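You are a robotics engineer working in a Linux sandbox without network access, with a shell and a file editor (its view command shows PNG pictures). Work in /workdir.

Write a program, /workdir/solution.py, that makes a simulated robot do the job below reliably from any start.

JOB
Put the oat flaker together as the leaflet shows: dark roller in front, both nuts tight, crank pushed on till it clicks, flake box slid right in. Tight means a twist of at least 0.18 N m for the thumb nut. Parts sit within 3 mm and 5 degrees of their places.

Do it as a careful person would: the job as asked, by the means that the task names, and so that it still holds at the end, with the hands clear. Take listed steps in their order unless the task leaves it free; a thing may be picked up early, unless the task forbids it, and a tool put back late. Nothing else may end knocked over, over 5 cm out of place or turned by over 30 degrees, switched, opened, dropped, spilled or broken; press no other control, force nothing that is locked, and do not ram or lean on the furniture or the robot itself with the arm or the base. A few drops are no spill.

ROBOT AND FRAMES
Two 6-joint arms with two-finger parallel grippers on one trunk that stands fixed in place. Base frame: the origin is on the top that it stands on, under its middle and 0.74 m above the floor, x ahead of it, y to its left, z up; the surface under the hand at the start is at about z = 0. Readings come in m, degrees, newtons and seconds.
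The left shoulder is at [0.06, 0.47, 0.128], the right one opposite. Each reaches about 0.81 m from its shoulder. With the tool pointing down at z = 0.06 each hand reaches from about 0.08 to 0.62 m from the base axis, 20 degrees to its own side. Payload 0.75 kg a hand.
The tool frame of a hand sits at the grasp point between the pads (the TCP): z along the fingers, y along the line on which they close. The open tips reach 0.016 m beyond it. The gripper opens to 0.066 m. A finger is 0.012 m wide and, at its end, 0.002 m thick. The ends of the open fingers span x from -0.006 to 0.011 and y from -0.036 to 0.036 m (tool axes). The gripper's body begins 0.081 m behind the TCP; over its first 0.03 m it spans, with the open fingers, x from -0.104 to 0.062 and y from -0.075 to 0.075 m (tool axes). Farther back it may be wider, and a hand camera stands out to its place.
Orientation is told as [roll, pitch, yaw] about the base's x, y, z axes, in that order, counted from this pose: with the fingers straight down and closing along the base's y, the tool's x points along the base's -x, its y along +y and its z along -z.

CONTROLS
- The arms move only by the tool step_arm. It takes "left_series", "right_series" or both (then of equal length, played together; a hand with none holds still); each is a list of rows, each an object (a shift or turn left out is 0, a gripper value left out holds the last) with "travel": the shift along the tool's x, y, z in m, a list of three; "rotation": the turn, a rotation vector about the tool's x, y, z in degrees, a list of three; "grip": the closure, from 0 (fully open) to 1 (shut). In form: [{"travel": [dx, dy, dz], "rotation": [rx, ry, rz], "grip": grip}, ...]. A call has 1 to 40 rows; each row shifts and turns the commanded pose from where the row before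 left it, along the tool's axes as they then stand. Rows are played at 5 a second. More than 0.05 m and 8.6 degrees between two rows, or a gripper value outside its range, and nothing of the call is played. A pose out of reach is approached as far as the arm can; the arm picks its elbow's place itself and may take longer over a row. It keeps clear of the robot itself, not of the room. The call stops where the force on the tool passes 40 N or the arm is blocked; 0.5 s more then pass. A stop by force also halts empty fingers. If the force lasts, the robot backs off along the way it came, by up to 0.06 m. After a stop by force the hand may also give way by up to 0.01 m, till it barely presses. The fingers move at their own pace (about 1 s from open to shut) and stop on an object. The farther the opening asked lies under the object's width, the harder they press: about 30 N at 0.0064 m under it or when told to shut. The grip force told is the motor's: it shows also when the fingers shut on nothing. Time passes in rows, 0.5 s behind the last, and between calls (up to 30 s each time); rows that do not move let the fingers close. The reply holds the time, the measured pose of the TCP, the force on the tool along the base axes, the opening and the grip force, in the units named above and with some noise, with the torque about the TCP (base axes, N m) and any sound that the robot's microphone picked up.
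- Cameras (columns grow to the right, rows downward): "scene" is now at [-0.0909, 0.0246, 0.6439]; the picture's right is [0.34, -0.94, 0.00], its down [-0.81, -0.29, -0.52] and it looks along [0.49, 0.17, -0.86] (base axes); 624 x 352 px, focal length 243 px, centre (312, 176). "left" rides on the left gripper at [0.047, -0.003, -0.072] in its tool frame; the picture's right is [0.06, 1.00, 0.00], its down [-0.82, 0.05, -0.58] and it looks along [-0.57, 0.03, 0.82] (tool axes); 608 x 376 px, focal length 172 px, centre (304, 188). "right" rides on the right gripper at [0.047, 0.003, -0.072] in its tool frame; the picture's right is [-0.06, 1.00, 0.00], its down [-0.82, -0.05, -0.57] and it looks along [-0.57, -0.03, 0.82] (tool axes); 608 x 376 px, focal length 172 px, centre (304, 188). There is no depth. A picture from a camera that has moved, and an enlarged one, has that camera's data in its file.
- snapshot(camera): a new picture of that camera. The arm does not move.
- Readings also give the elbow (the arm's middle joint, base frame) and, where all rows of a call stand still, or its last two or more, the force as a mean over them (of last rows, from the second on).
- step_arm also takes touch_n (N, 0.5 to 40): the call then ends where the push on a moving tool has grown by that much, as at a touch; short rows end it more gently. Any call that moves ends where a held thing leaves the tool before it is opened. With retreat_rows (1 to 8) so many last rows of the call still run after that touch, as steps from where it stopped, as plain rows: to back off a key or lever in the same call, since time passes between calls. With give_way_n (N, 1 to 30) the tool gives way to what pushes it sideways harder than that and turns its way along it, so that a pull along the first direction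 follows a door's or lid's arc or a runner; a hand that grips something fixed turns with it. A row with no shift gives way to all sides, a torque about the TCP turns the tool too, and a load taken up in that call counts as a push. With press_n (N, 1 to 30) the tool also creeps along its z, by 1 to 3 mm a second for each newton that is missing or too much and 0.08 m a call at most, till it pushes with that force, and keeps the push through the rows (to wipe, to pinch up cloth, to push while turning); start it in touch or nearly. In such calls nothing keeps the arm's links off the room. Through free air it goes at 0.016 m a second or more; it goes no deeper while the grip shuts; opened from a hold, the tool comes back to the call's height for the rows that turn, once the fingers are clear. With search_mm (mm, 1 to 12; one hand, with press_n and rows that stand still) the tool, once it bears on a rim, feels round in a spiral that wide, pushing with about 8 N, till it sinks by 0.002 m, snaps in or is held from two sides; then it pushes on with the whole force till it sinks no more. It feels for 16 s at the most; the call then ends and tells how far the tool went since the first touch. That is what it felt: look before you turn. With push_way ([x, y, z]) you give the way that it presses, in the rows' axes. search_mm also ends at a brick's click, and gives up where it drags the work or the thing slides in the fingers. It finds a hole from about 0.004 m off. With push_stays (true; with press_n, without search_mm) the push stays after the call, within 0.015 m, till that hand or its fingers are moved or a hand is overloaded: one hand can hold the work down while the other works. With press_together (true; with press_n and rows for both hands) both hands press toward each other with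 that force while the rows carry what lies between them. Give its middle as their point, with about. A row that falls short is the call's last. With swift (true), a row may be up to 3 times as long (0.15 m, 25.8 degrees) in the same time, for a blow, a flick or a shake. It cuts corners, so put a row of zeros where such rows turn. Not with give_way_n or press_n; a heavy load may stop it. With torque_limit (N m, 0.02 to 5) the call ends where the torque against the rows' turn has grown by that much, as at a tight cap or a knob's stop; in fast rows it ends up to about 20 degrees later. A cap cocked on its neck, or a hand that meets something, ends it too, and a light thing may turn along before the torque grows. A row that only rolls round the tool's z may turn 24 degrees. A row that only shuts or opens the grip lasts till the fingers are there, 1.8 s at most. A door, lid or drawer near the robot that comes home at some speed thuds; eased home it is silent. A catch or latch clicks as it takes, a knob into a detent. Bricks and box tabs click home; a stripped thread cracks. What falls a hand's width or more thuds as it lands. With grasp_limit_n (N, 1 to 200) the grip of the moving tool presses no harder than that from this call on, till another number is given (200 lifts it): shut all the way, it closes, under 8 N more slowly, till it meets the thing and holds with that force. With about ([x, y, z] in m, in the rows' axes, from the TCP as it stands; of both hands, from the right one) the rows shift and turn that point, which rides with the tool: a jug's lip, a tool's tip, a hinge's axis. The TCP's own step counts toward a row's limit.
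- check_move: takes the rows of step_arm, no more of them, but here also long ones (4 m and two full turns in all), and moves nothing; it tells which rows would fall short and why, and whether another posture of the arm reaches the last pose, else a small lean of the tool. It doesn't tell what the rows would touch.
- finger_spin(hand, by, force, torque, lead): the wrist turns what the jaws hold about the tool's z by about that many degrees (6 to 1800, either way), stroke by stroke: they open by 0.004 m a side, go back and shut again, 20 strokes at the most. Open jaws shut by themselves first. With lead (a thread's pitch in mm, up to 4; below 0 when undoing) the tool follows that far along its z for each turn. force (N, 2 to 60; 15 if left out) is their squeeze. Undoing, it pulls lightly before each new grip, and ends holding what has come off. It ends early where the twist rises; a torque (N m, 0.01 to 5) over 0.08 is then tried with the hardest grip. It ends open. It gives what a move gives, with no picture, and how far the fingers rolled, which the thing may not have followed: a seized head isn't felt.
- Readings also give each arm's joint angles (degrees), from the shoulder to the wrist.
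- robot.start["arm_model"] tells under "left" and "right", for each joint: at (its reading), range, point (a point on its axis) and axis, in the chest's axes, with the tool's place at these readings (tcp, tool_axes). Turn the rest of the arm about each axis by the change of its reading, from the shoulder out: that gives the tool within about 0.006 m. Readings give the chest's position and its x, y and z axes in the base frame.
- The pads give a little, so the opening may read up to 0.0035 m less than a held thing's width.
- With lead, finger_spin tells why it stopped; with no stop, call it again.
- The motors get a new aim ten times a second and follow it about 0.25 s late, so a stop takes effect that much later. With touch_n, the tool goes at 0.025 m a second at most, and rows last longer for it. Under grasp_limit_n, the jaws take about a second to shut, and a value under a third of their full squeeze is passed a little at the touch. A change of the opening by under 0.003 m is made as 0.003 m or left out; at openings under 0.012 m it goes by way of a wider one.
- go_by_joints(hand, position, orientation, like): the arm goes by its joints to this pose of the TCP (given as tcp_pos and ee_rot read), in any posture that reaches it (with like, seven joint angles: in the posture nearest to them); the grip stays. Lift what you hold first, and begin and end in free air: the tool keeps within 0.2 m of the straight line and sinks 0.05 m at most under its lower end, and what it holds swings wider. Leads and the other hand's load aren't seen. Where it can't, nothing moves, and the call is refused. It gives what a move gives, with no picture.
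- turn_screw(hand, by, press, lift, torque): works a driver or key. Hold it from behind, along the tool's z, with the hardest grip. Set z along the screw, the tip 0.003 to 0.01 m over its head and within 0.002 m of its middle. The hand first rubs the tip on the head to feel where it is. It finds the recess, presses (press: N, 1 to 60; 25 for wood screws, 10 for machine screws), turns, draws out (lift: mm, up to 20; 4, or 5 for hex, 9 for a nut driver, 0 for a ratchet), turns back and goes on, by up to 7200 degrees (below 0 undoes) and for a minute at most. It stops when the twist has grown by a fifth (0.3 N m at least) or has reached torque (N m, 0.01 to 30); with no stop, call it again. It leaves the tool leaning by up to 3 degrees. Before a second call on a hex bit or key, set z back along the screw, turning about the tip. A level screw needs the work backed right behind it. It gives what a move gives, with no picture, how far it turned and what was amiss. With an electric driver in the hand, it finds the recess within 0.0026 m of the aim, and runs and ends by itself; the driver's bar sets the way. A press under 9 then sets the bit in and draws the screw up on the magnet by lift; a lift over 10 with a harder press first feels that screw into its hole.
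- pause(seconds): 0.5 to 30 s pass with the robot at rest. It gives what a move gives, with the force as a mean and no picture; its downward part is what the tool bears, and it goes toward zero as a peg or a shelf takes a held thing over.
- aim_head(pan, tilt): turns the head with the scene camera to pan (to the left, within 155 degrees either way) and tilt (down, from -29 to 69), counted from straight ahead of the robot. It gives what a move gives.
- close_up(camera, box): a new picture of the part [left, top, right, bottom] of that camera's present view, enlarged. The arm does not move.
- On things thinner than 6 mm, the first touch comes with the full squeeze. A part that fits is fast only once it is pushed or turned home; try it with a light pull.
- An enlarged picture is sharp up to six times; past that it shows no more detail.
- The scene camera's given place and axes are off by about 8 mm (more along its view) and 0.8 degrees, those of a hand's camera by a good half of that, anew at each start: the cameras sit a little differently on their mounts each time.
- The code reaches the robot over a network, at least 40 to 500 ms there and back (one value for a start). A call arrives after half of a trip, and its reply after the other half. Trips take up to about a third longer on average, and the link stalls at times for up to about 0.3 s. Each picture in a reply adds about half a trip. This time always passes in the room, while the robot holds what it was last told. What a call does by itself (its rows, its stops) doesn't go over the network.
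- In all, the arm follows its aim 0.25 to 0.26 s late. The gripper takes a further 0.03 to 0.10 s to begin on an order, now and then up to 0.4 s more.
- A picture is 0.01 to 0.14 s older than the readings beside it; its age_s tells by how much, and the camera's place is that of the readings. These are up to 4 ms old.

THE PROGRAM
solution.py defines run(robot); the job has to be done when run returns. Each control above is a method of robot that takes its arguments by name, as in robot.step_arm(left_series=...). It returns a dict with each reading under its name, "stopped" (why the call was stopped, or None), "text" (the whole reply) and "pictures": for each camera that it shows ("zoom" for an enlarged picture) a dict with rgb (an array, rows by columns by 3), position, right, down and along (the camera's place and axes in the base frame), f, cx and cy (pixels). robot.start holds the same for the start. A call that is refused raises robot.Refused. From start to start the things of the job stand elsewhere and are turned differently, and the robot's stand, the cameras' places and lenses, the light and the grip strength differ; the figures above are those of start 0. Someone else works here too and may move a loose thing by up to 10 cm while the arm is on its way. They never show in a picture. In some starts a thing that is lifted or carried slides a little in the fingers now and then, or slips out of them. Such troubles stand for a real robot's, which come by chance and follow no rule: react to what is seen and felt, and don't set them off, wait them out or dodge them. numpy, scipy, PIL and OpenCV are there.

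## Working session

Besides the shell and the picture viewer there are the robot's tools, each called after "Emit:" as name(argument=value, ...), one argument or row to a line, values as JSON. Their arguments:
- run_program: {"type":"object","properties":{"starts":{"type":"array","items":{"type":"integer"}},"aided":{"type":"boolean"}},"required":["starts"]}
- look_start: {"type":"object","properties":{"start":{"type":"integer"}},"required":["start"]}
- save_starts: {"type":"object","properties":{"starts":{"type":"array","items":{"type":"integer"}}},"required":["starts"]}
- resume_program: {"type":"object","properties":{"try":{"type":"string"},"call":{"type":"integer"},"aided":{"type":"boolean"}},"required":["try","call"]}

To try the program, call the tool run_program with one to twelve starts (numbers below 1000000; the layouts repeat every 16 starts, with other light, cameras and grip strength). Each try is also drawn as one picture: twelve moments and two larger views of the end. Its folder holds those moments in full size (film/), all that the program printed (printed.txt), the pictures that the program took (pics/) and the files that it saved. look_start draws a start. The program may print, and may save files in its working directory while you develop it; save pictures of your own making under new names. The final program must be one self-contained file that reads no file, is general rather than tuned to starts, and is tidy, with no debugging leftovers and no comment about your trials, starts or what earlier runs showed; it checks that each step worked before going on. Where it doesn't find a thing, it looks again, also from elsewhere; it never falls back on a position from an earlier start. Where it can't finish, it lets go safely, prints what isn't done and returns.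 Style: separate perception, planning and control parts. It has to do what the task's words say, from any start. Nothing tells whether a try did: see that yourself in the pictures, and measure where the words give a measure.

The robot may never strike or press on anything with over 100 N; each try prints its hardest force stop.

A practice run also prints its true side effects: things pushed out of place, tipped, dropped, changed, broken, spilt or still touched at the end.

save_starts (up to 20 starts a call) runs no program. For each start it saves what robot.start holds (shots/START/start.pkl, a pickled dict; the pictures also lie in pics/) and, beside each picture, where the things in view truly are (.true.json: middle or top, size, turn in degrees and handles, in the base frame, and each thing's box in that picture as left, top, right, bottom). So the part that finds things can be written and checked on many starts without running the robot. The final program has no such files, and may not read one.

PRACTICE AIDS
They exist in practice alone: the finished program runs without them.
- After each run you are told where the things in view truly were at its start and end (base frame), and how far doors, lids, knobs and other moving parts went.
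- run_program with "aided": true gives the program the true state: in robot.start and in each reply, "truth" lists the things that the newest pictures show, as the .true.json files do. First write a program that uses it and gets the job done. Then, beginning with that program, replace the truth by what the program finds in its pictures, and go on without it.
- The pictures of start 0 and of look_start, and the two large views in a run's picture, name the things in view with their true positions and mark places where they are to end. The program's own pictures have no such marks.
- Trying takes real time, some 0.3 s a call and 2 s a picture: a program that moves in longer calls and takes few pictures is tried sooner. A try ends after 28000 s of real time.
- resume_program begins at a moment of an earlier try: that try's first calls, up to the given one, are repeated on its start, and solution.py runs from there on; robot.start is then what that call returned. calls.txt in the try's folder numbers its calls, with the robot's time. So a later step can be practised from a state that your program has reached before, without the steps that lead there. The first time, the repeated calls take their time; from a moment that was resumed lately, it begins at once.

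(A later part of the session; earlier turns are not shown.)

```bash
cd /workdir && cat src/60_grasps.py
```

```text
# ======================================================================================
# Planning: which hand takes a part, and how
# ======================================================================================

def leaning_grasps(contact, closing, width, depth, leans, cost=0.0, approach=-Z):
    """Grasps round the contact point, which lies depth beyond the TCP, that lean about the closing axis."""
    grasps = []
    for axis, lean in itertools.product((closing, -closing), leans):
        axes = np.c_[np.cross(axis, approach), axis, approach]
        tool = pose(np.array(contact) * MM, axes) @ spin(Y, lean) @ shift(-PAD_X, 0, -depth)
        grasps.append(Grasp(tool, width, cost + abs(lean) / 15))
    return grasps


class Grasp:
    """The tool's pose in the part's frame, and the part's width between the fingers."""

    def __init__(self, tool, width, cost):
        self.tool, self.width, self.cost = tool, width, cost
        self.wide = min(width + 22, FULL_OPENING)
        self.loose = min(width + 8, FULL_OPENING)


class Fitting:
    """How a part goes in. Seats are poses in the body's frame; twins are turns that leave the part as it looks.

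    The part comes from the direction way, first meets the body entry mm off its seat, where it has play mm to either
    side, and is let go at release mm."""

    def __init__(self, grasps, twins, seats, entry, release, play, way=Z):
        self.grasps, self.twins, self.seats = grasps, twins, seats
        self.entry, self.release, self.play, self.way = entry, release, play, way

    def off(self, body, seat, mm):
        """The part's pose in the room, mm short of the seat."""
        return body @ pose(self.way * mm * MM) @ seat

    def tools(self, body, seat, grasp):
        """The poses that the tool goes through at the seat."""
        return [self.off(body, seat, mm) @ grasp.tool for mm in (self.release, self.entry, self.entry + 18)]


class NutFitting(Fitting):
    """A nut is set on its stud and then turned by the last joint alone, in strokes to either side."""

    def __init__(self, x):
        turns = [(0, spin(Z, angle)) for angle in range(0, 360, 15)]
        leans = range(-36, 37, 4)
        grasps = leaning_grasps((0, 0, 9), Y, 24.5, 10.5, leans)[:len(leans)]
        for grasp in grasps:
            grasp.cost *= 4
        seats = [(0, shift(x, 0, NUT_SEAT) @ T) for _, T in turns]
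        super().__init__(grasps, turns, seats, STUD_TOP - NUT_SEAT, 6, 0.7)

    @staticmethod
    def stroke(grasp):
        """Degrees to either side; a leaning tool tilts the pads on the nut as it turns."""
        return float(np.clip(6.5 / max(norm(grasp.tool[:2, 2]), 0.01), 14, 23))

    def tools(self, body, seat, grasp):
        lowest_tool = self.off(body, seat, 0) @ grasp.tool
        return super().tools(body, seat, grasp) + [lowest_tool @ spin(Z, side * self.stroke(grasp)) for side in (1, -1)]


class BoxFitting(Fitting):
    """The box is started into its channel by depth mm. Where the robot's mast is in the way, its tail is swung to one
    side (+1 or -1) at first. Until it is set down, it is held over the mast's foot."""

    LIFT = 24

    def __init__(self, grasps, depth, side):
        super().__init__(grasps, [(0, np.eye(4))], [(0, shift(MOUTH + CHANNEL, 0, PLATE_TOP))],
                         CHANNEL + 5 * abs(side), CHANNEL - depth, 1.0, -X)
        self.side = side

    def lying(self, body, seat, mm):
        depth = CHANNEL - mm
        yaw = self.side * np.interp(depth, (-25, 0, 20, 60), (18, 11, 6, 0))
        pivot = shift(-max(depth, 0) / 2)
        return super().off(body, seat, mm) @ pivot @ spin(Z, yaw) @ inv(pivot)

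    def off(self, body, seat, mm):
        return pose(self.LIFT * MM * Z) @ self.lying(body, seat, mm)

    def places(self, body, seat):
        way = np.linspace(self.release, self.entry + 22, 5)
        return [self.lying(body, seat, self.release)] + [self.off(body, seat, mm) for mm in way]

    def tools(self, body, seat, grasp):
        return [T @ grasp.tool for T in self.places(body, seat)]


def box_fittings():
    """Ways to start the box, each with its cost."""
    grasps = [grasp for x in range(-78, -103, -6)
              for grasp in leaning_grasps((x, 0, 30), Y, 58, 10, (0, -8, 8, -16, 16, -24, 24, -32, 32), (-78 - x) / 10)]
    return [((50 - depth) / 10 + abs(side), BoxFitting(grasps, depth, side))
            for depth in (50, 40, 30, 22) for side in (0, 1, -1)]


def box_pushing(body, box):
    """Shut fingertips on the knob, from where the box lies till it is home."""
    grasps = []
    for aside, down, roll in itertools.product((0, -25, 25, -50, 50, -70, 70), (35, 50, 65), range(0, 360, 90)):
        frame = shift(-178, 0, 21) @ spin(Z, aside) @ spin(Y, 90 + down) @ spin(Z, roll)
        cost = abs(aside) / 30 + abs(down - 50) / 30 + (roll % 180) / 90
        grasps.append(Grasp(frame @ shift(-PAD_X, 0, -FINGER_TIP), 0, cost))
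    return Pushing(grasps, inv(body) @ box, shift(MOUTH + CHANNEL, 0, PLATE_TOP))


class Pushing(Fitting):
    """The fingers come up to a part that lies at the pose start in the body's frame, and follow it to its seat."""

    def __init__(self, grasps, start, seat):
        super().__init__(grasps, [], [(0, seat)], (seat - start)[0, 3] / MM, 0, 0, -X)
        self.start = start

    def off(self, body, seat, mm):
        part = np.clip(mm / max(self.entry, 1), 0, 1)
        return body @ pose(self.way * (mm - part * self.entry) * MM) @ nudge(seat, gap(seat, self.start) * part)

    def tools(self, body, seat, grasp):
        tools = [self.off(body, seat, mm) @ grasp.tool for mm in np.linspace(-3, self.entry + 10, 4)]
        return tools + [self.approach(tools[-1])]

    @staticmethod
    def approach(tool):
        return pose(0.02 * Z) @ tool @ shift(z=-15)


def roller_fitting(x, release, ends):
    rolls = [(abs(angle) / 10, spin(Z, end) @ spin(Y, angle)) for angle in (0, -15, 15, -30, 30) for end in ends]
    grasps = leaning_grasps((0, 0, 0), X, 36, 8, range(-20, 21, 5))
    return Fitting(grasps, rolls, [(cost, shift(x, 0, AXLE_Z) @ roll) for cost, roll in rolls[:3 * len(ends)]],
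                   WALL_TOP - AXLE_Z + 18, release, 1.2)


def keeper_fitting(walls):
    halves = [(0, np.eye(4)), (0, spin(Z, 180))]
    grasps = leaning_grasps((0, 0, 43), Y, 16, 10, range(-40, 41, 10))
    grasps += leaning_grasps((0, 0, 42), X, 60, 11, range(-60, 61, 15), cost=3)
    seats = [(0, shift(0, y, WALL_TOP - 37) @ half) for y in walls for _, half in halves]
    return Fitting(grasps, halves, seats, 37, 0, 1.2)


def hopper_fitting():
    halves = [(0, np.eye(4)), (0, spin(Z, 180))]
    return Fitting(leaning_grasps((0, 0, 42), Y, 56, 9, range(-30, 31, 10)), halves,
                   [(0, shift(z=BLOCK_TOP) @ half) for _, half in halves], STUD_TOP - BLOCK_TOP, 0, 0.8)


def crank_fitting():
    """The hand's camera sees best how the hub is tilted from behind it."""
    leans = range(-35, 36, 5)
    grasps = [grasp for side in (Z, -Z) for grasp in leaning_grasps((0, -6.5, 0), X, 19.6, 10, leans, approach=side)]
    for grasp in grasps:
        grasp.cost += 8 * (grasp.tool[1, 0] > 0)
    seats = [(abs(roll) / 10, shift(-SLOT_X, -CRANK_SEAT, AXLE_Z) @ spin(Y, half + roll))
             for half in (0, 180) for roll in (0, -20, 20)]
    return Fitting(grasps, [(0, np.eye(4))], seats, SHAFT_END - CRANK_SEAT, 0, 0.7, -Y)


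def crank_pushing():
    """Shut fingertips on the back of the crank's hub."""
    grasps = leaning_grasps((0, -28, 0), X, 0, FINGER_TIP, range(-40, 41, 10), approach=Y)
    for grasp in grasps:
        grasp.tool = grasp.tool @ shift(x=-4.5 * np.sign(grasp.tool[1, 0]))
        grasp.cost = abs(grasp.tool[2, 2] + 0.45) * 5 + (grasp.tool[2, 0] < 0)
    seats = [(abs(roll) / 10, shift(-SLOT_X, -CRANK_SEAT, AXLE_Z) @ spin(Y, roll)) for roll in (0, -20, 20)]
    return Fitting(grasps, [(0, np.eye(4))], seats, SHAFT_END - CRANK_SEAT, -3, 0.7, -Y)


def probing(way, count):
    """Offsets across the direction way at which to try a part: none at first, then on a widening spiral."""
    across = np.linalg.svd(way[None])[2][1:]
    return [0.6 * MM * np.sqrt(max(0, i - 1)) * np.array([np.cos(2.4 * i), np.sin(2.4 * i)]) @ across for i in range(count)]


def backed(tool, mm):
    """The tool drawn back from a grasp: as nearly upwards as the fingers allow."""
    closing = tool[:3, 1]
    return pose(unit(Z - closing * closing[2]) * mm * MM) @ tool


class Plan:
    """Take the part, seen as its twin, with this arm and grasp, and bring it to the seat or else to a spot."""

    def __init__(self, cost, arm, grasp, twin, seat=None, spot=None):
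        self.cost, self.arm, self.grasp, self.twin, self.seat, self.spot = cost, arm, grasp, twin, seat, spot


class Planner:
    """Weighs the ways of bringing one part to its seat."""

    def __init__(self, arms, thing, fitting, body, obstacles):
        self.arms, self.thing, self.fitting, self.body, self.obstacles = arms, thing, fitting, body, obstacles

    def strain(self, arm, tools):
        """A cost for working near the limits of the arm."""
        postures = [arm.gauge.joints(tool) for tool in tools]
        if any(q is None for q in postures):
            return np.inf
        slack = min(arm.linkage.slack(q) for q in postures)
        return np.inf if slack < 0.5 else max(0, 7 - slack) / 2

    def crowding(self, arm, tools, opening):
        """A cost for working close to other things."""
        hands = [hand_at(tool, opening) for tool in tools]
        least = min(room(hands, self.obstacles), arm_room(arm.gauge, arm.gauge.joints(tools[0]), self.obstacles))
        if least < -2 * MM or lowest(hands) < -MM:
            return np.inf
        return max(0, 12 - least / MM) / 3 + 2 * max(0, 3 - least / MM)

    def cheapest(self, arm, options, opening):
        """(cost, key) of the best of the options, which are (cost, key, the tool's poses)."""
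        options = sorted(((cost + self.strain(arm, tools), index, key, tools)
                          for index, (cost, key, tools) in enumerate(options)), key=lambda option: option[:2])
        best = (np.inf, None)
        for cost, _, key, tools in options:
            if cost >= best[0]:
                break
            best = min(best, (cost + self.crowding(arm, tools, opening), key), key=lambda option: option[0])
        return best

    def taking(self, arm, grasp, T):
        """(cost, twin) for taking the part from the pose T, or for putting it there."""
        options = []
        for cost, twin in self.fitting.twins:
            tool = T @ twin @ grasp.tool
            if tool[2, 2] < -0.4 and abs(tool[2, 1]) < 0.55:
                options.append((cost, twin, [tool, backed(tool, 25), backed(tool, 55)]))
        return self.cheapest(arm, options, grasp.wide)

    def seating(self, arm, grasp):
        """(cost, seat) for putting the part in."""
        options = [(cost, seat, self.fitting.tools(self.body, seat, grasp)) for cost, seat in self.fitting.seats
                   if (seat @ grasp.tool)[2, 2] < 0]
        return self.cheapest(arm, options, grasp.loose)

    def best_seating(self, bound=np.inf):
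        """The best plan, if any costs less than bound, for a hand that need not take the part from anywhere."""
        best = Plan(bound, None, None, None)
        for grasp, arm in itertools.product(sorted(self.fitting.grasps, key=lambda grasp: grasp.cost), self.arms):
            if grasp.cost < best.cost:
                cost, seat = self.seating(arm, grasp)
                best = min(best, Plan(grasp.cost + cost, arm, grasp, None, seat), key=lambda plan: plan.cost)
        return best if best.arm else None

    def pushing(self):
        plan = self.best_seating()
        if plan is None:
            raise Trouble(f"no hand can push the {self.thing.name}")
        return plan

    def plan(self):
        takings, seatings, plans = [], [], []
        grasps = [grasp for grasp in self.fitting.grasps
                  if room([hand_at(grasp.tool, grasp.wide)], [(self.thing.shape, np.eye(4))]) > MM]
        for arm, grasp in itertools.product(self.arms, grasps):
            take, twin = self.taking(arm, grasp, self.thing.pose)
            put, seat = self.seating(arm, grasp)
            takings.append(Plan(grasp.cost / 4 + take, arm, grasp, twin))
            seatings.append(Plan(grasp.cost + put, arm, grasp, twin, seat))
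            plans.append(Plan(grasp.cost + take + put, arm, grasp, twin, seat))
        takings, seatings, plans = ([plan for plan in sorted(group, key=lambda plan: plan.cost) if plan.cost < np.inf]
                                    for group in (takings, seatings, plans))
        if not takings or not seatings:
            raise Trouble(f"no hand can {'put in' if takings else 'take'} the {self.thing.name}")
        if not plans or plans[0].cost > seatings[0].cost + 6:
            plans = sorted(plans[:1] + self.relays(takings[:4], seatings[:3]), key=lambda plan: plan.cost)
        if not plans:
            raise Trouble(f"there is no room to pass the {self.thing.name} on")
        return plans[0]

    def spots(self, arms):
        """Poses for the part on free parts of the table, those first that the arms reach best."""
        places = np.array([(x, y, 0) for x in np.arange(0.08, 0.55, 0.025) for y in np.arange(-0.4, 0.41, 0.025)])
        far = np.max([np.abs(np.linalg.norm(places - arm.linkage.shoulder, axis=1) - 0.38) for arm in arms], axis=0)
        rest = self.thing.rests[0] @ pose(-self.thing.shape.middle * [1, 1, 0])
        for place in places[np.argsort(far)]:
            for yaw in np.arange(0, self.thing.period, 30):
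                T = pose(place) @ spin(Z, yaw) @ lying(self.thing.shape, rest)
                if room([(self.thing.shape, T)], self.obstacles) > 0.02:
                    yield T

    def relays(self, takings, seatings):
        """Plans that set the part down where the hand that is to put it in can take it well."""
        found, best = [], np.inf
        for tried, T in enumerate(self.spots([takings[0].arm, seatings[0].arm])):
            onward = min(plan.cost + self.taking(plan.arm, plan.grasp, T)[0] for plan in seatings)
            for plan in takings:
                if onward + plan.cost + 4 < best:
                    cost, twin = self.taking(plan.arm, plan.grasp, T)
                    cost += onward + plan.cost + 4
                    if cost < best:
                        best, found = cost, [Plan(cost, plan.arm, plan.grasp, plan.twin, spot=T @ twin)]
            if best < seatings[0].cost + takings[0].cost + 4.5 + tried / 15 or tried > 400:
                break
        return found


def choose_box_fitting(arms, thing, body, obstacles):
    """The way to start the box that leaves it and the hand the most room."""
    best, least = None, np.inf
    for cost, fitting in box_fittings():
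        places = [(BOX, T) for T in fitting.places(body, fitting.seats[0][1])]
        clear = room(places, [obstacle for obstacle in obstacles if obstacle[0] is not BODY]) / MM
        cost += max(0, 18 - clear) / 3 + 2 * max(0, 5 - clear)
        plan = Planner(arms, thing, fitting, body, obstacles).best_seating(least - cost)
        if plan:
            best, least = fitting, cost + plan.cost
    if best is None:
        raise Trouble("there is no room to start the box")
    return best
```

```bash
cd /workdir && cat src/70_arm.py
```

```text
# ======================================================================================
# Control: one arm with its gripper and camera
# ======================================================================================

PLAY = np.array([0.12, 1.1, 0.3, 0.2, 0.2, 0.22]) * DEG
RUN_UP = np.array([0.5, -1.0, -1.2, -1.3, 1.2, 1.2]) * DEG
STIFFNESS = np.array([105, 250, 250, 40, 100, 19])
EASING = (0.75, 0.5, 0.3, 0.15, 0.05)


class Arm:
    """Moves by joint angles. Friction lets each joint trail its aim by up to PLAY, so the aim leads by that much."""

    def __init__(self, robot, side):
        self.robot, self.side = robot, side
        self.linkage = Linkage(robot.start, side)
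        self.gauge = Gauge(self.linkage)
        picture = robot.start["pictures"][side]
        self.nominal = inv(tool_pose(robot.start, side)) @ Picture(picture).camera
        self.mount, _ = find_mount(picture, self.nominal, robot.start[side + "_width"] / MM)
        self.tint, self.calibrated = Picture(picture).tint, False
        self.held, self.hold, self.taken = None, None, None
        outward = np.sign(self.linkage.shoulder[1])
        self.parking = self.linkage.inverse(pointing_down([0.27, 0.42 * outward, 0.29], -70 * outward))
        self.q, self.clicked = None, False
        self._read(robot.start)
        self.aim = self.q.copy()

    def _read(self, reply):
        side = self.side
        self._stands_at(tool_pose(reply, side), np.delete(reply[side + "_joint angles"], 2) * DEG)
        self.opening = reply[side + "_width"] / MM
        self.wrench = np.r_[reply[side + "_contact_force"], reply[side + "_wrist_torque"]]
        self.text = reply["text"]
        self.clicked |= any(line.startswith("heard") and ("snap" in line or "click" in line) for line in self.text.split("\n"))

    def _stands_at(self, T, otherwise):
        q = self.linkage.inverse(T)
        q = otherwise if q is None else q
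        if self.q is not None:
            self.gauge.forget(q - self.q)
        self.q = q

    def tool(self):
        return self.gauge.tool(self.q)

    def load(self):
        """The held thing as a list of (shape, pose in the tool's frame)."""
        return [(self.held.shape, self.hold)] if self.held else []

    def posture(self, T):
        q = self.gauge.joints(T)
        if q is None or self.linkage.slack(q) < -2:
            raise Trouble(f"the {self.side} hand does not reach that far")
        return q

    def picture(self, box=None):
        """A picture from the hand's camera, or of a part of its view, with the camera's pose as the gauge has it."""
        if box is None:
            data = self.robot.snapshot(camera=self.side)["pictures"][self.side]
        else:
            data = self.robot.close_up(camera=self.side, box=box)["pictures"]["zoom"]
        picture = Picture(data, tint=None if box is None and self.held is None else self.tint)
        self._stands_at(picture.camera @ inv(self.nominal), self.q)
        picture.camera, self.tint = self.tool() @ self.mount, picture.tint
        return picture

    def send(self, aims, openings=(), **options):
        """Take the aim through the postures and the fingers through the openings, one row each.

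        Gives the reason for a stop, or None."""
        rows, last, width = [], self.linkage.forward(self.aim), self.opening
        for q, opening in itertools.zip_longest(aims, openings):
            T = self.linkage.forward(q)
            step, last = inv(last) @ T, T
            rows.append({"travel": step[:3, 3].round(7).tolist(), "rotation": (rotvec(step) / DEG).round(5).tolist()})
            if opening is not None:
                rows[-1]["grip"] = float(np.clip(1 - opening / FULL_OPENING, 0, 1))
        for first in range(0, len(rows), 40):
            reply = self.robot.step_arm(**{self.side + "_series": rows[first:first + 40]}, **options)
            self._read(reply)
            stop = reply["stopped"] or ("out of reach" if "out of reach" in self.text else None)
            if stop:
                say("   STOP", stop)  # dev
                self.aim = self.q.copy()
                self._check_load(width)
                return stop
        self.aim = np.array(aims[-1])
        self._check_load(width)
        return None

    def _check_load(self, width):
        if self.held and self.opening < min(width - 4, 0.6 * width):
            thing, self.held = self.held, None
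            thing.lose(self.tool()[:3, 3])
            raise Trouble(f"the {thing.name} slipped out of the fingers")

    def follow(self, postures, step=0.035, opening=None, free=True, **options):
        """Go through the postures to the last. In free air, where the joints end tells how far the aim is ahead."""
        start = self.q
        path = between(self.linkage, [start] + list(postures), step, 7.5 * DEG * min(1, step / 0.02))
        lead, way, aims = self.aim - start, np.zeros(6), []
        for last, q in zip([start] + path, path):
            moves = np.abs(q - last) > 1e-4
            way = np.where(moves, np.sign(q - last), way)
            lead = np.where(moves, way * PLAY, lead)
            aims.append(q + lead)
        stop = self.send(between(self.linkage, [self.aim] + aims, 0.048, 8.3 * DEG) + aims[-1:], [opening], **options)
        if free and not stop:
            trust = np.clip(0.6 + norm(path[-1] - start) / (60 * DEG), 0, 1)
            self.aim = self.aim + trust * np.abs(way) * (self.q + way * PLAY - self.aim)
        say("   move", self.side, "dq", np.round((path[-1] - start) / DEG, 2), "err", np.round((self.q - path[-1]) / DEG, 2), "F", self.wrench[:3], level=2)  # dev
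        return stop

    def line(self, start, end):
        """Postures that take the tool straight from one pose to the other."""
        twist = gap(start, end)
        count = int(norm(twist[:3]) / 0.02) + 1
        return [self.posture(nudge(start, twist * (i + 1) / count)) for i in range(count)]

    def straight(self, T, step=0.02, **options):
        return self.follow(self.line(self.tool(), T), step, **options)

    def glide(self, start, end, **options):
        """Go to the pose start and ease from there into end.

        Joints stick and then jump on short moves, so each is given a run-up that it is done with halfway."""
        first, last = self.posture(start), self.posture(end)
        way = np.where(np.abs(first - last) > 0.1 * DEG, np.sign(first - last), np.sign(RUN_UP))
        extra = way * np.maximum(np.abs(RUN_UP) - np.abs(first - last), 0)
        path = [self.posture(nudge(end, gap(end, start) * part)) + extra * max(0, 2 * part - 1) for part in EASING]
        return self.follow([first + extra] + path + [last], 0.012, **options)

    def error(self, T, point):
        """The twist about the point from the tool's pose to T."""
        local = pose(apply(inv(T), point))
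        return gap(self.tool() @ local, T @ local)

    def grip(self, opening, **options):
        """Set the fingers to the opening; 0 shuts them on whatever is between them."""
        self.send([self.aim], [opening], **options)

    def rest_at(self, T):
        """Aim right at the pose that the tool has come to, lest the joints creep on after their lead."""
        self.send([self.posture(T)])

    def press(self, way, force):
        """Creep along the way till the push reaches the force. A touch then tells the aim where the arm stands."""
        series, along = self.side + "_series", self.tool()[:3, :3].T @ way
        self._read(self.robot.step_arm(**{series: [{}] * 20}, press_n=force, push_way=along.tolist(), give_way_n=2))
        say("   pressed", self.wrench)  # dev
        self._read(self.robot.step_arm(**{series: [{"travel": (2 * MM * along).tolist()}] * 6}, touch_n=1))
        say("   touched", self.wrench)  # dev
        self.aim = self.q.copy()

    def pushing(self, q, point, force):
        """The aim at which the arm, held up in the posture q, pushes on the point with the force."""
        rate = carry(self.gauge.tool(q)[:3, 3], point) @ self.linkage.jacobian(q)
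        give = rate[:3].T @ force / STIFFNESS
        return q + give + np.clip(2 * give, -PLAY, PLAY)

    def rolled(self, q, degrees):
        """The posture with the last joint turned on about the tool's z."""
        return q + np.eye(6)[5] * self.linkage.sense * degrees * DEG

    def twist(self):
        """The torque with which the last joint turns the tool on about its z."""
        return -self.wrench[3:] @ self.tool()[:3, 2]

    def release(self, opening):
        self.held = None
        self.grip(opening)
```

```bash
cd /workdir && cat src/80_bench.py
```

```text
# ======================================================================================
# Control: keeping track of what is where
# ======================================================================================

class Watch:
    """The cameras, and what they have told of the things and of the arms. A viewer is an arm, or None for the head."""

    def __init__(self, robot):
        self.robot = robot
        self.arms = [Arm(robot, side) for side in HANDS]
        self.things = make_things()
        self.body = self.things["body"]
        self.head_fix, self.wide = np.eye(4), None

    def obstacles(self, *without):
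        held = [arm.held for arm in self.arms]
        feet = [apply(arm.gauge.foot, arm.linkage.shoulder) - arm.linkage.shoulder for arm in self.arms]
        things = [thing for thing in self.things.values() if thing not in without and thing not in held]
        return [(STAND, pose(np.mean(feet, axis=0)))] + [(t.shape, t.pose) for t in things if t.pose is not None]

    def screens(self, viewer, *without):
        """Everything that may hide something else from the viewer."""
        screens = [(shape, T, 5 * MM if shape is STAND else 0.5 * MM) for shape, T in self.obstacles(*without)]
        for arm in self.arms:
            screens.append((make_hand(round(arm.opening), arm is not viewer), arm.tool(), 1.5 * MM))
            if arm.held and arm.held not in without:
                screens.append((arm.held.shape, arm.tool() @ arm.hold, 2 * MM))
        return screens

    def picture(self, viewer, box=None):
        if viewer is not None:
            return viewer.picture(box)
        if box is None:
            picture = self.wide = Picture(self.robot.snapshot(camera="scene")["pictures"]["scene"])
        else:
            picture = Picture(self.robot.close_up(camera="scene", box=box)["pictures"]["zoom"], tint=self.wide.tint)
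        picture.camera = self.head_fix @ picture.camera
        return picture

    def closer(self, viewer, wide, point, radius):
        """An enlarged picture of a ball round the point in the viewer's wide picture."""
        size = np.array([wide.width, wide.height])
        half = size * np.clip(radius / wide.pixel_size(point) / wide.height, 1 / 12, 1 / 2)
        middle = np.clip(wide.project(point), half, size - half)
        return self.picture(viewer, [int(edge) for edge in np.r_[middle - half, middle + half]])

    # ---------------------------------------------------------------- finding things

    def find_body(self):
        """Find the body, and correct the head camera's pose by it."""
        wide, screens = self.picture(None), self.screens(None)
        seed = broadest_patch(wide, "wood", 0.07, 0.12, screens)
        picture = self.closer(None, wide, seed, 0.19)
        doubt = spread(25, 4) * [1, 1, 0.5, 0.25, 0.25, 1]
        fit = fit_standing(picture, BODY, seed, pose(seed * [1, 1, 0]), doubt, screens)
        if fit.support < 0.75:
            raise Trouble("the body is not to be seen")
        picture = self.closer(None, wide, apply(fit.pose, BODY.middle), 0.13)
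        fit = fit_shape([picture], BODY, fit.pose, spread(5, 1), screens, (3, 2, 1.5, 1, 1))
        fix = levelling(wide.camera, fit.pose)
        self.head_fix, self.body.pose, self.body.seated = fix @ self.head_fix, fix @ fit.pose, True
        say("body", where(self.body.pose), "%.2f" % fit.support)  # dev

    def find_leaflet(self, wide):
        leaflet, screens = self.things["leaflet"], self.screens(None)
        seed = broadest_patch(wide, "white", leaflet.mark[2], 0.25, screens)
        fit = fit_standing(wide, LEAFLET, seed, pose(seed - leaflet.mark), spread(20, 5) * FLAT, screens)
        say("leaflet", where(fit.pose), "%.2f" % fit.support)  # dev
        if fit.support > 0.4:
            leaflet.pose = fit.pose

    def search(self, thing, viewer, wide):
        """Look for a loose thing in the viewer's wide picture; gives whether it was found."""
        screens, results = self.screens(viewer, thing), [(0, None)]
        for seed in seeds(wide, thing, screens):
            picture = self.closer(viewer, wide, seed, 0.75 * thing.reach())
            for rest in thing.rests:
                results.append(recognise(picture, thing, rest, seed, screens))
                if results[-1][0] > thing.convincing + 0.3:
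                    break
            if max(score for score, _ in results) > thing.convincing + 0.1:
                break
        score, T = max(results, key=lambda result: result[0])
        say("search", thing.name, np.round([r[0] for r in results[1:]], 2), None if T is None else where(T))  # dev
        thing.pose = T if score > thing.convincing else None
        return thing.pose is not None

    def loose(self):
        """The things that should be lying on the table."""
        held = [arm.held for arm in self.arms]
        return [thing for thing in self.things.values() if not (thing.seated or thing.fixture or thing in held)]

    def refresh(self):
        """Look with the head for whatever is no longer where it was."""
        wide, gone = self.picture(None), []
        for thing in self.loose():
            if thing.pose is not None and not still_there(wide, thing, self.screens(None, thing)):
                say("gone", thing.name)  # dev
                gone.append((thing, thing.pose))
                thing.pose = None
        for thing, before in gone:
            if not self.search(thing, None, wide):
                thing.pose = before

    # ---------------------------------------------------------------- measuring

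    def sight(self, arm):
        """Take a picture with the hand's camera and set the arm's gauge by the body and the hopper on it."""
        picture, hopper = arm.picture(), self.things["hopper"]
        for anchor, play in [(self.body, spread(0.05, 0.02))] + [(hopper, spread(0.5, 0.2))] * hopper.seated:
            shape, T, screens = anchor.shape, anchor.pose, self.screens(arm, anchor)
            doubt = arm.gauge.doubt(arm.q, T[:3, 3])
            fit = track(picture, shape, T, doubt, screens)
            if fit.support < 0.8 and fit.count > 100 and np.trace(doubt[3:, 3:]) > DEG ** 2:
                fit = catch(picture, shape, T, screens)
            good = fit.support > 0.75 and fit.count > 40
            say("  sight", anchor.name, fmt(carry(T[:3, 3], arm.tool()[:3, 3]) @ gap(fit.pose, T)), "%.2f %d" % (fit.support, fit.count), "" if good else "BAD", level=1)  # dev
            if good:
                arm.gauge.learn(arm.q, T[:3, 3], gap(fit.pose, T), fit.covariance() + np.diag(play ** 2))
                picture.camera = arm.tool() @ arm.mount
            keep(picture, [(shape, T)], screens, again=True)  # dev
        return picture

    def oversee(self, arm):
        """Set the arm's gauge by where the head camera sees the thing that it holds."""
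        shape, T, screens = arm.held.shape, arm.tool() @ arm.hold, self.screens(None, arm.held)
        picture = self.closer(None, self.wide, apply(T, shape.middle), shape.radius)
        fit = track(picture, shape, T, arm.gauge.doubt(arm.q, T[:3, 3]), screens)
        say("  oversee", fmt(gap(T, fit.pose)), "%.2f %d" % (fit.support, fit.count))  # dev
        keep(picture, [(shape, fit.pose), (BODY, self.body.pose)], screens + [(shape, fit.pose, 0)])  # dev
        if fit.support > 0.7 and fit.count > 100:
            arm.gauge.learn(arm.q, T[:3, 3], gap(T, fit.pose), fit.covariance())

    def fits(self, arm, picture, thing, guess, doubts):
        """Fits of a thing in the hand's picture, one for each covariance in doubts; a nut takes an enlarged picture."""
        screens = self.screens(arm, thing)
        fits = [track(picture, thing.shape, guess, doubt, screens) for doubt in doubts]
        if thing.shape is NUT:
            start = max(fits, key=lambda fit: fit.support).pose
            picture = self.closer(arm, picture, apply(start, NUT.middle), 1.4 * NUT.radius)
            fits = [track_nut(picture, guess, doubt, screens, start) for doubt in doubts]
        keep(picture, [(thing.shape, max(fits, key=lambda fit: fit.support).pose)], screens, again=True)  # dev
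        return fits

    def spot(self, arm, thing):
        """Set a lying thing's pose by the hand's picture of it."""
        picture, screens, place = arm.picture(), self.screens(arm, thing), thing.pose[:3, 3]
        doubt = arm.gauge.doubt(arm.q, place) + np.diag((thing.doubt / 2) ** 2)
        fit, = self.fits(arm, picture, thing, thing.pose, [doubt])
        score = fit.support * colour_match(picture, thing.shape, fit.pose, screens)[0]
        say("  spot", thing.name, fmt(gap(thing.pose, fit.pose)), "%.2f %.2f %d" % (score, fit.support, fit.count), level=1)  # dev
        if score < thing.convincing:
            thing.lose(place)
            raise Trouble(f"the {thing.name} is no longer where it was")
        before = arm.tool()
        arm.gauge.learn(arm.q, place, gap(fit.pose, thing.pose), fit.covariance() + np.diag(thing.doubt ** 2))
        thing.pose = arm.tool() @ inv(before) @ fit.pose

    def check_hold(self, arm, picture):
        """Set where the held thing sits in the fingers: close to where it was taken, unless it has plainly slid."""
        thing, tool = arm.held, arm.tool()
        taken = tool @ arm.taken
        rate = carry(tool[:3, 3], taken[:3, 3]) @ turned(tool)
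        doubts = [rate @ np.diag((size * [1, 0.4, 1, 0.6, 1, 0.6]) ** 2) @ rate.T for size in (spread(1, 1), spread(3, 3))]
        fit, slid = self.fits(arm, picture, thing, taken, doubts)
        say("  hold", thing.name, *["%s %.2f" % (fmt(np.linalg.solve(rate, gap(taken, f.pose))), f.support) for f in (fit, slid)], "%d w %.1f" % (fit.count, arm.opening), level=1)  # dev
        if slid.support > fit.support + 0.08:
            fit = slid
        if fit.support < 0.4:
            raise Trouble(f"the {thing.name} is not where it was in the fingers")
        arm.hold = inv(tool) @ fit.pose
        if np.any(np.abs(np.linalg.solve(rate, gap(taken, fit.pose))) > spread(1.5, 2)):
            arm.taken = arm.hold

    def nut_height(self, arm, thing):
        """How many mm a nut on its stud is above its seat."""
        doubt = np.diag((spread(0.3, 0.7) * [1, 1, 10, 1, 1, 1]) ** 2)
        fit, = self.fits(arm, self.sight(arm), thing, thing.pose, [doubt])
        error = gap(thing.pose, fit.pose)
        say("  nut", fmt(error), "%.2f %d" % (fit.support, fit.count), "h %.2f" % ((inv(self.body.pose) @ fit.pose)[2, 3] / MM - NUT_SEAT))  # dev
        if fit.support < 0.4 or norm(error[:2]) > 3 * MM:
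            thing.lose(thing.pose[:3, 3])
            raise Trouble(f"the {thing.name} is not on its stud")
        thing.pose = pose(error[2] * Z) @ thing.pose
        return (inv(self.body.pose) @ thing.pose)[2, 3] / MM - NUT_SEAT


# ======================================================================================
# Control: moving the arms and the things about
# ======================================================================================

class Bench(Watch):

    def router(self, arm, opening=0, without=()):
        others = [hand_at(other.tool(), other.opening) for other in self.arms if other is not arm]
        return Router(arm.gauge, max(arm.opening, opening), arm.load(), self.obstacles(*without) + others)

    def travel(self, arm, goal, opening=None, without=()):
        """Take the arm through the air to the posture goal."""
        if arm.follow(self.router(arm, opening or 0, without).way(arm.q, goal)[1:], opening=opening):
            raise Trouble(f"the {arm.side} arm was stopped on its way")

    def park(self, arm):
        if norm(arm.q - arm.parking) > 8 * DEG:
            self.travel(arm, arm.parking)

    def take_over(self, arm):
        """Make room for this arm, and let its gauge learn it from a few views of the body if it has not yet."""
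        for other in self.arms:
            if other is not arm:
                self.park(other)
        if not arm.calibrated:
            for view in ((0, 35, 200), (-60, 10, 150), (60, 10, 150)):
                if self.face(arm, apply(self.body.pose, [0, 0, 0.11]), *view):
                    self.sight(arm)
            arm.calibrated = True

    def face(self, arm, point, yaw, lean, distance):
        """Point the hand at the point, leaning more where it has to; gives whether it could."""
        away, router = arm.linkage.shoulder - point, self.router(arm, FULL_OPENING)
        for more in range(0, 50, 5):
            frame = pose(point) @ spin(Z, np.arctan2(away[1], away[0]) / DEG) @ spin(Y, lean + more)
            q = arm.gauge.joints(frame @ spin(Z, yaw) @ spin(X, 180) @ shift(z=-distance))
            if q is not None and arm.linkage.slack(q) > 3 and router.room(q) > 0.035:
                self.travel(arm, q, FULL_OPENING)
                return True
        return False

    def nearest_arm(self, point):
        return min(self.arms, key=lambda arm: norm(point - arm.linkage.shoulder))

    def locate(self, thing):
        """Find a thing with the head, or else with the hands, first near where it was last and behind the body."""
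        for arm in self.arms:
            self.park(arm)
        if self.search(thing, None, self.picture(None)):
            return
        hidden = [apply(self.body.pose, [0.17, y, 0]) for y in (0.07, -0.07)]
        grid = [np.array([x, y, 0]) for x in (0.14, 0.36, 0.55) for y in (0.14, -0.14, 0.38, -0.38)]
        for point in thing.clues + hidden + grid:
            arm = self.nearest_arm(point)
            self.take_over(arm)
            if self.face(arm, point, 0, 0, 230):
                wide = self.sight(arm)
                for other in self.loose():
                    if other.pose is None:
                        self.search(other, arm, wide)
                if thing.pose is not None:
                    return
        raise Trouble(f"the {thing.name} is nowhere to be seen")

    def pick(self, thing, plan):
        """Take the thing as planned and lift it."""
        arm, grasp = plan.arm, plan.grasp

        def target():
            return thing.pose @ plan.twin @ grasp.tool

        self.travel(arm, arm.posture(backed(target(), 55)), grasp.wide)
        self.spot(arm, thing)
        arm.glide(backed(target(), 55), backed(target(), 30))
        self.spot(arm, thing)
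        tolerance = np.array([1.2 * MM, 1.2 * MM, 1.8 * MM, 2 * DEG, 2 * DEG, 1.2 * DEG])
        for patience in (1, 1.3, 1.8, 2.5):
            arm.glide(backed(target(), 30), target())
            self.spot(arm, thing)
            error = arm.error(target(), apply(target(), np.array([PAD_X, 0, 10]) * MM))
            say("  at grasp", fmt(error), level=1)  # dev
            if np.all(np.abs(error) < tolerance * patience):
                break
        hold = inv(arm.tool()) @ thing.pose
        arm.grip(0)
        say("  closed %.1f of %.1f" % (arm.opening, grasp.width))  # dev
        if not -5 < arm.opening - grasp.width < 3:
            arm.grip(grasp.wide)
            raise Trouble(f"the fingers missed the {thing.name}")
        planned = inv(plan.twin @ grasp.tool)
        arm.held = thing
        arm.hold = arm.taken = nudge(planned, gap(planned, hold) * [1, 0, 1, 0, 1, 0])
        arm.straight(pose(0.045 * Z) @ arm.tool())
        self.check_hold(arm, arm.picture())

    def put_down(self, arm, spot, opening):
        """Set the held thing down at the pose spot."""
        thing = arm.held
        self.travel(arm, arm.posture(pose(0.035 * Z) @ spot @ inv(arm.hold)))
        self.check_hold(arm, self.sight(arm))
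        arm.glide(*(pose(height * Z) @ spot @ inv(arm.hold) for height in (0.035, -0.003)), free=False)
        say("  put down", fmt(gap(spot, arm.tool() @ arm.hold)), arm.wrench)  # dev
        thing.pose = nudge(spot, gap(spot, arm.tool() @ arm.hold) * [1, 1, 0, 0, 0, 1])
        arm.release(opening)
        arm.straight(backed(arm.tool(), 55))
        self.spot(arm, thing)

    def fetch(self, thing, fitting):
        """Get the thing into the hand that is to put it in."""
        self.refresh()
        if thing.pose is None:
            self.locate(thing)
        for _ in range(3):
            plan = Planner(self.arms, thing, fitting, self.body.pose, self.obstacles(thing)).plan()
            say("PLAN", thing.name, plan.arm.side, "%.1f" % plan.cost, "direct" if plan.spot is None else where(plan.spot))  # dev
            self.take_over(plan.arm)
            self.pick(thing, plan)
            if plan.spot is None:
                return plan
            self.put_down(plan.arm, plan.spot @ inv(plan.twin), plan.grasp.wide)
        raise Trouble(f"the {thing.name} cannot be brought into the right hand")
```

```bash
cd /workdir && cat src/90_job.py
```

```text
# ======================================================================================
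# Control: the steps of the leaflet
# ======================================================================================

NUT_OPEN = 32


class Job(Bench):

    def begin(self):
        """Take the arms out of the head's view and find all that it can see."""
        for arm in self.arms:
            arm.follow([arm.parking])
        self.robot.aim_head(pan=0, tilt=58)
        self.find_body()
        wide = self.picture(None)
        self.find_leaflet(wide)
        for thing in self.things.values():
            if thing.shape is REST or not thing.fixture:
                self.search(thing, None, wide)

    def measure(self, arm, goal):
        """The twist from the pose goal to the pose that the held thing is seen to have."""
        self.check_hold(arm, self.sight(arm))
        if arm.held.shape is HOPPER:
            self.oversee(arm)
        return gap(goal, arm.tool() @ arm.hold)

    def enter(self, plan, fitting, depth):
        """Line the held part up with its seat and start it in by depth mm."""
        arm, entry = plan.arm, fitting.entry

        def off(mm):
            return fitting.off(self.body.pose, plan.seat, entry + mm)

        def tool(mm, aside=0 * Z):
            return pose(aside) @ off(mm) @ inv(arm.hold)

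        way = self.body.pose[:3, :3] @ fitting.way
        self.travel(arm, arm.posture(tool(24)))
        self.measure(arm, off(24))
        for attempt, aside in enumerate(probing(way, 10)):
            for _ in range(3):
                arm.glide(tool(22, aside), tool(5, aside))
                error = self.measure(arm, pose(aside) @ off(5))
                say("  hover", fmt(error))  # dev
                if norm(np.cross(error[:3], way)) < fitting.play * MM and norm(error[3:]) < 1.5 * DEG:
                    break
            if arm.held.shape is CRANK:
                arm.press(-way, 6)
            else:
                arm.glide(tool(14, aside), tool(-depth, aside), free=False)
            error = self.measure(arm, off(0))
            say("  peck", attempt, fmt(error), arm.wrench)  # dev
            if error[:3] @ way < -(0.8 if arm.held.shape is CRANK else 0.4) * depth * MM:
                return
        raise Trouble(f"the {arm.held.name} does not go in")

    def lower_in(self, thing, fitting):
        plan = self.fetch(thing, fitting)
        arm, body = plan.arm, self.body.pose

        def off(mm):
            return fitting.off(body, plan.seat, mm)

        self.enter(plan, fitting, 9 if thing.shape is HOPPER else 22)
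        for _ in range(3):
            arm.glide(off(fitting.release + 14) @ inv(arm.hold), off(fitting.release - 2) @ inv(arm.hold), free=False)
            error = self.measure(arm, off(fitting.release))
            say("  down", fmt(error), arm.wrench)  # dev
            if np.all(np.abs(error[:3]) < np.array([2, 1.3, 4]) * MM):
                break
        arm.release(plan.grasp.loose)
        thing.pose, thing.seated = off(0), True
        arm.straight(backed(arm.tool(), max(35, fitting.entry - fitting.release + 10)))
        picture = self.sight(arm)
        fit = track(picture, thing.shape, thing.pose, np.diag(spread(2, 2) ** 2), self.screens(arm, thing))
        keep(picture, [(thing.shape, fit.pose)], self.screens(arm, thing), again=True)  # dev
        say("seated", thing.name, fmt(gap(thing.pose, fit.pose)), "%.2f %d" % (fit.support, fit.count))  # dev

    def screw_on(self, thing, fitting):
        if not thing.seated:
            thing.plan = self.fetch(thing, fitting)
            self.enter(thing.plan, fitting, 6)
            thing.plan.arm.rest_at(thing.plan.arm.tool())
            thing.plan.arm.release(NUT_OPEN)
            thing.pose, thing.seated = fitting.off(self.body.pose, thing.plan.seat, fitting.release), True
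            dump(self, "s%d" % (20 + (thing.name[0] == "s")))  # dev
        else:
            self.travel(thing.plan.arm, thing.plan.arm.posture(backed(thing.pose @ thing.plan.grasp.tool, 30)), NUT_OPEN)
        arm, grasp = thing.plan.arm, thing.plan.grasp
        self.tighten(arm, thing, grasp, fitting.stroke(grasp))
        arm.straight(backed(arm.tool(), 45))

    def over_nut(self, arm, tool, angle):
        """The aim that keeps the fingers round the nut, with the tool turned by angle from the pose tool."""
        turn_now = rotvec(inv(tool) @ arm.tool())[2] / DEG
        error = arm.error(tool @ spin(Z, turn_now), apply(tool, np.array([PAD_X, 0, 10]) * MM))
        goal = arm.posture(tool @ spin(Z, angle))
        if norm(error[:2]) > 5 * MM or not -5 * MM < error[2] < 3.5 * MM:
            say("  regain", fmt(error))  # dev
            arm.grip(NUT_OPEN + 2)
            arm.glide(backed(tool, 25), backed(tool, 2))
            arm.rest_at(tool)
            return goal
        lead = np.clip(arm.aim - arm.q + 0.15 * (goal - arm.q), -PLAY - 0.2 * DEG, PLAY + 0.2 * DEG)
        return np.r_[(arm.q + lead)[:5], goal[5]]

    def stroke(self, arm, start, opening, degrees):
        """Open the fingers, go to the aim start, shut them to the opening and turn."""
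        back, on = (arm.aim + start) / 2, [arm.rolled(start, part * degrees) for part in (0.5, 1, 1, 1)]
        if arm.send([arm.aim, back, start, start, start] + on, [NUT_OPEN, None, None, None, opening]):
            arm.grip(NUT_OPEN + 2)
        say("   stroke", "%.2f" % arm.twist(), "w %.1f" % arm.opening, fmt(gap(self._t @ spin(Z, self._s), arm.tool())))  # dev

    def tighten(self, arm, thing, grasp, half):
        """Run a nut down in light strokes, then turn it with the hardest grip till it resists enough."""
        heights, idle, widths = [], [], []
        for count in range(int(15 * 180 / half)):
            if count % (12 if not heights or heights[-1] > 1.8 else 4) == 0:
                arm.grip(NUT_OPEN)
                heights.append(self.nut_height(arm, thing))
                if heights[-1] < 0.05:
                    break
            tool = thing.pose @ grasp.tool
            self._t, self._s = tool, half  # dev
            self.stroke(arm, self.over_nut(arm, tool, -half), 21, 2 * half)
            idle.append(arm.twist())
            widths.append(arm.opening)
            if heights[-1] < 1.5 and (idle[-1] > np.median(idle) + 0.09 or arm.opening > np.median(widths) + 0.6):
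                break
        else:
            raise Trouble(f"the {thing.name} does not run down")
        friction, firm = np.median(idle) if idle else 0.05, 0
        for _ in range(12):
            self.stroke(arm, self.over_nut(arm, thing.pose @ grasp.tool, -half), 0, 0)
            peak = 0
            for _ in range(int(2 * half / 3.5)):
                arm.send([arm.rolled(arm.aim, 3.5)] * 3)
                peak = max(peak, arm.twist() - friction)
                say("   firm %.2f w %.1f" % (arm.twist(), arm.opening))  # dev
                if peak > 0.3:
                    break
            arm.send([arm.aim] * 3, [NUT_OPEN])
            say("   opened %.2f" % arm.twist())  # dev
            firm += peak - max(0, arm.twist() - friction - 0.05) > 0.21
            if (firm and peak > 0.3 or firm > 2) and self.nut_height(arm, thing) < 1.2:
                return
        raise Trouble(f"the {thing.name} does not get tight")

    def put_crank_on(self, thing):
        fitting = crank_fitting()
        if not thing.seated:
            plan = self.fetch(thing, fitting)
            plan.arm.clicked = False
            self.enter(plan, fitting, 19)
            plan.arm.release(plan.grasp.loose)
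            self.robot.pause(seconds=1.5)
            thing.pose, thing.seated = self.body.pose @ shift(-SLOT_X, -CRANK_SEAT, AXLE_Z) @ spin(Y, 90), True
            plan.arm.straight(pose(self.body.pose[:3, :3] @ [0, -0.008, 0.045]) @ plan.arm.tool())
            dump(self, "s45")  # dev
        if not any(arm.clicked for arm in self.arms):
            self.snap_on(thing, crank_pushing())

    def snap_on(self, thing, fitting):
        """Push the crank with shut fingertips, harder and harder, till it clicks."""
        plan = Planner(self.arms, thing, fitting, self.body.pose, self.obstacles(thing)).pushing()
        arm, way = plan.arm, self.body.pose[:3, 1]

        def tool(mm):
            return fitting.off(self.body.pose, plan.seat, mm) @ plan.grasp.tool

        self.take_over(arm)
        self.travel(arm, arm.posture(tool(35)), 0)
        self.sight(arm)
        hub = apply(self.body.pose @ plan.seat, [0, -0.028, 0])
        for _ in range(3):
            arm.glide(tool(28), tool(12))
            picture = self.sight(arm)
            error = arm.error(tool(12), hub)
            say("  at hub", fmt(error))  # dev
            if norm(np.cross(error[:3], way)) < 1.5 * MM:
                break
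        keep(picture, [(CRANK, thing.pose)], [], again=True)  # dev
        arm.glide(tool(20), tool(-1), free=False)
        for force in range(3, 31, 3):
            aim = arm.pushing(arm.posture(tool(-1)), hub, force * way)
            arm.send(between(arm.linkage, [arm.aim, aim], 0.004, DEG) + [aim] * 2)
            error = arm.error(tool(0), hub)
            say("  push", force, fmt(error), arm.wrench)  # dev
            if arm.clicked or norm(np.cross(error[:3], way)) > 9 * MM:
                break
        keep(self.closer(arm, arm.picture(), hub, 0.03), [], [])  # dev
        arm.send(between(arm.linkage, [arm.aim, arm.posture(tool(0))], 0.006, DEG))
        arm.straight(tool(35))
        if not arm.clicked:
            raise Trouble("the crank has not clicked")

    def recover(self):
        """Get the hands empty and clear of things after a mishap."""
        for arm in self.arms:
            if arm.held:
                raise Trouble("held")
            if self.router(arm).room(arm.q) < 0.02:
                arm.straight(backed(arm.tool(), 50))

    def insist(self, step):
        for left in range(4, -1, -1):
            try:
                return step()
            except Trouble as trouble:
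                say("TROUBLE", trouble)  # dev
                if not left:
                    raise
                self.recover()

    def steps(self):
        def part(name, make):
            return lambda: self.lower_in(self.things[name], make())

        def walls():
            taken = [(inv(self.body.pose) @ t.pose)[1, 3] for t in self.things.values() if t.seated and t.shape is KEEPER]
            return [y for y in (WALL_Y, -WALL_Y) if all(y * other < 0 for other in taken)]

        return [self.begin, part("dark roller", lambda: roller_fitting(-SLOT_X, 8, (0,))),
                part("pale roller", lambda: roller_fitting(SLOT_X, 19, (0, 180))),
                part("first keeper", lambda: keeper_fitting(walls())),
                part("second keeper", lambda: keeper_fitting(walls())),
                part("hopper", hopper_fitting),
                lambda: self.screw_on(self.things["first nut"], NutFitting(-STUD_X)),
                lambda: self.screw_on(self.things["second nut"], NutFitting(STUD_X)),
                lambda: self.put_crank_on(self.things["crank"])]
```

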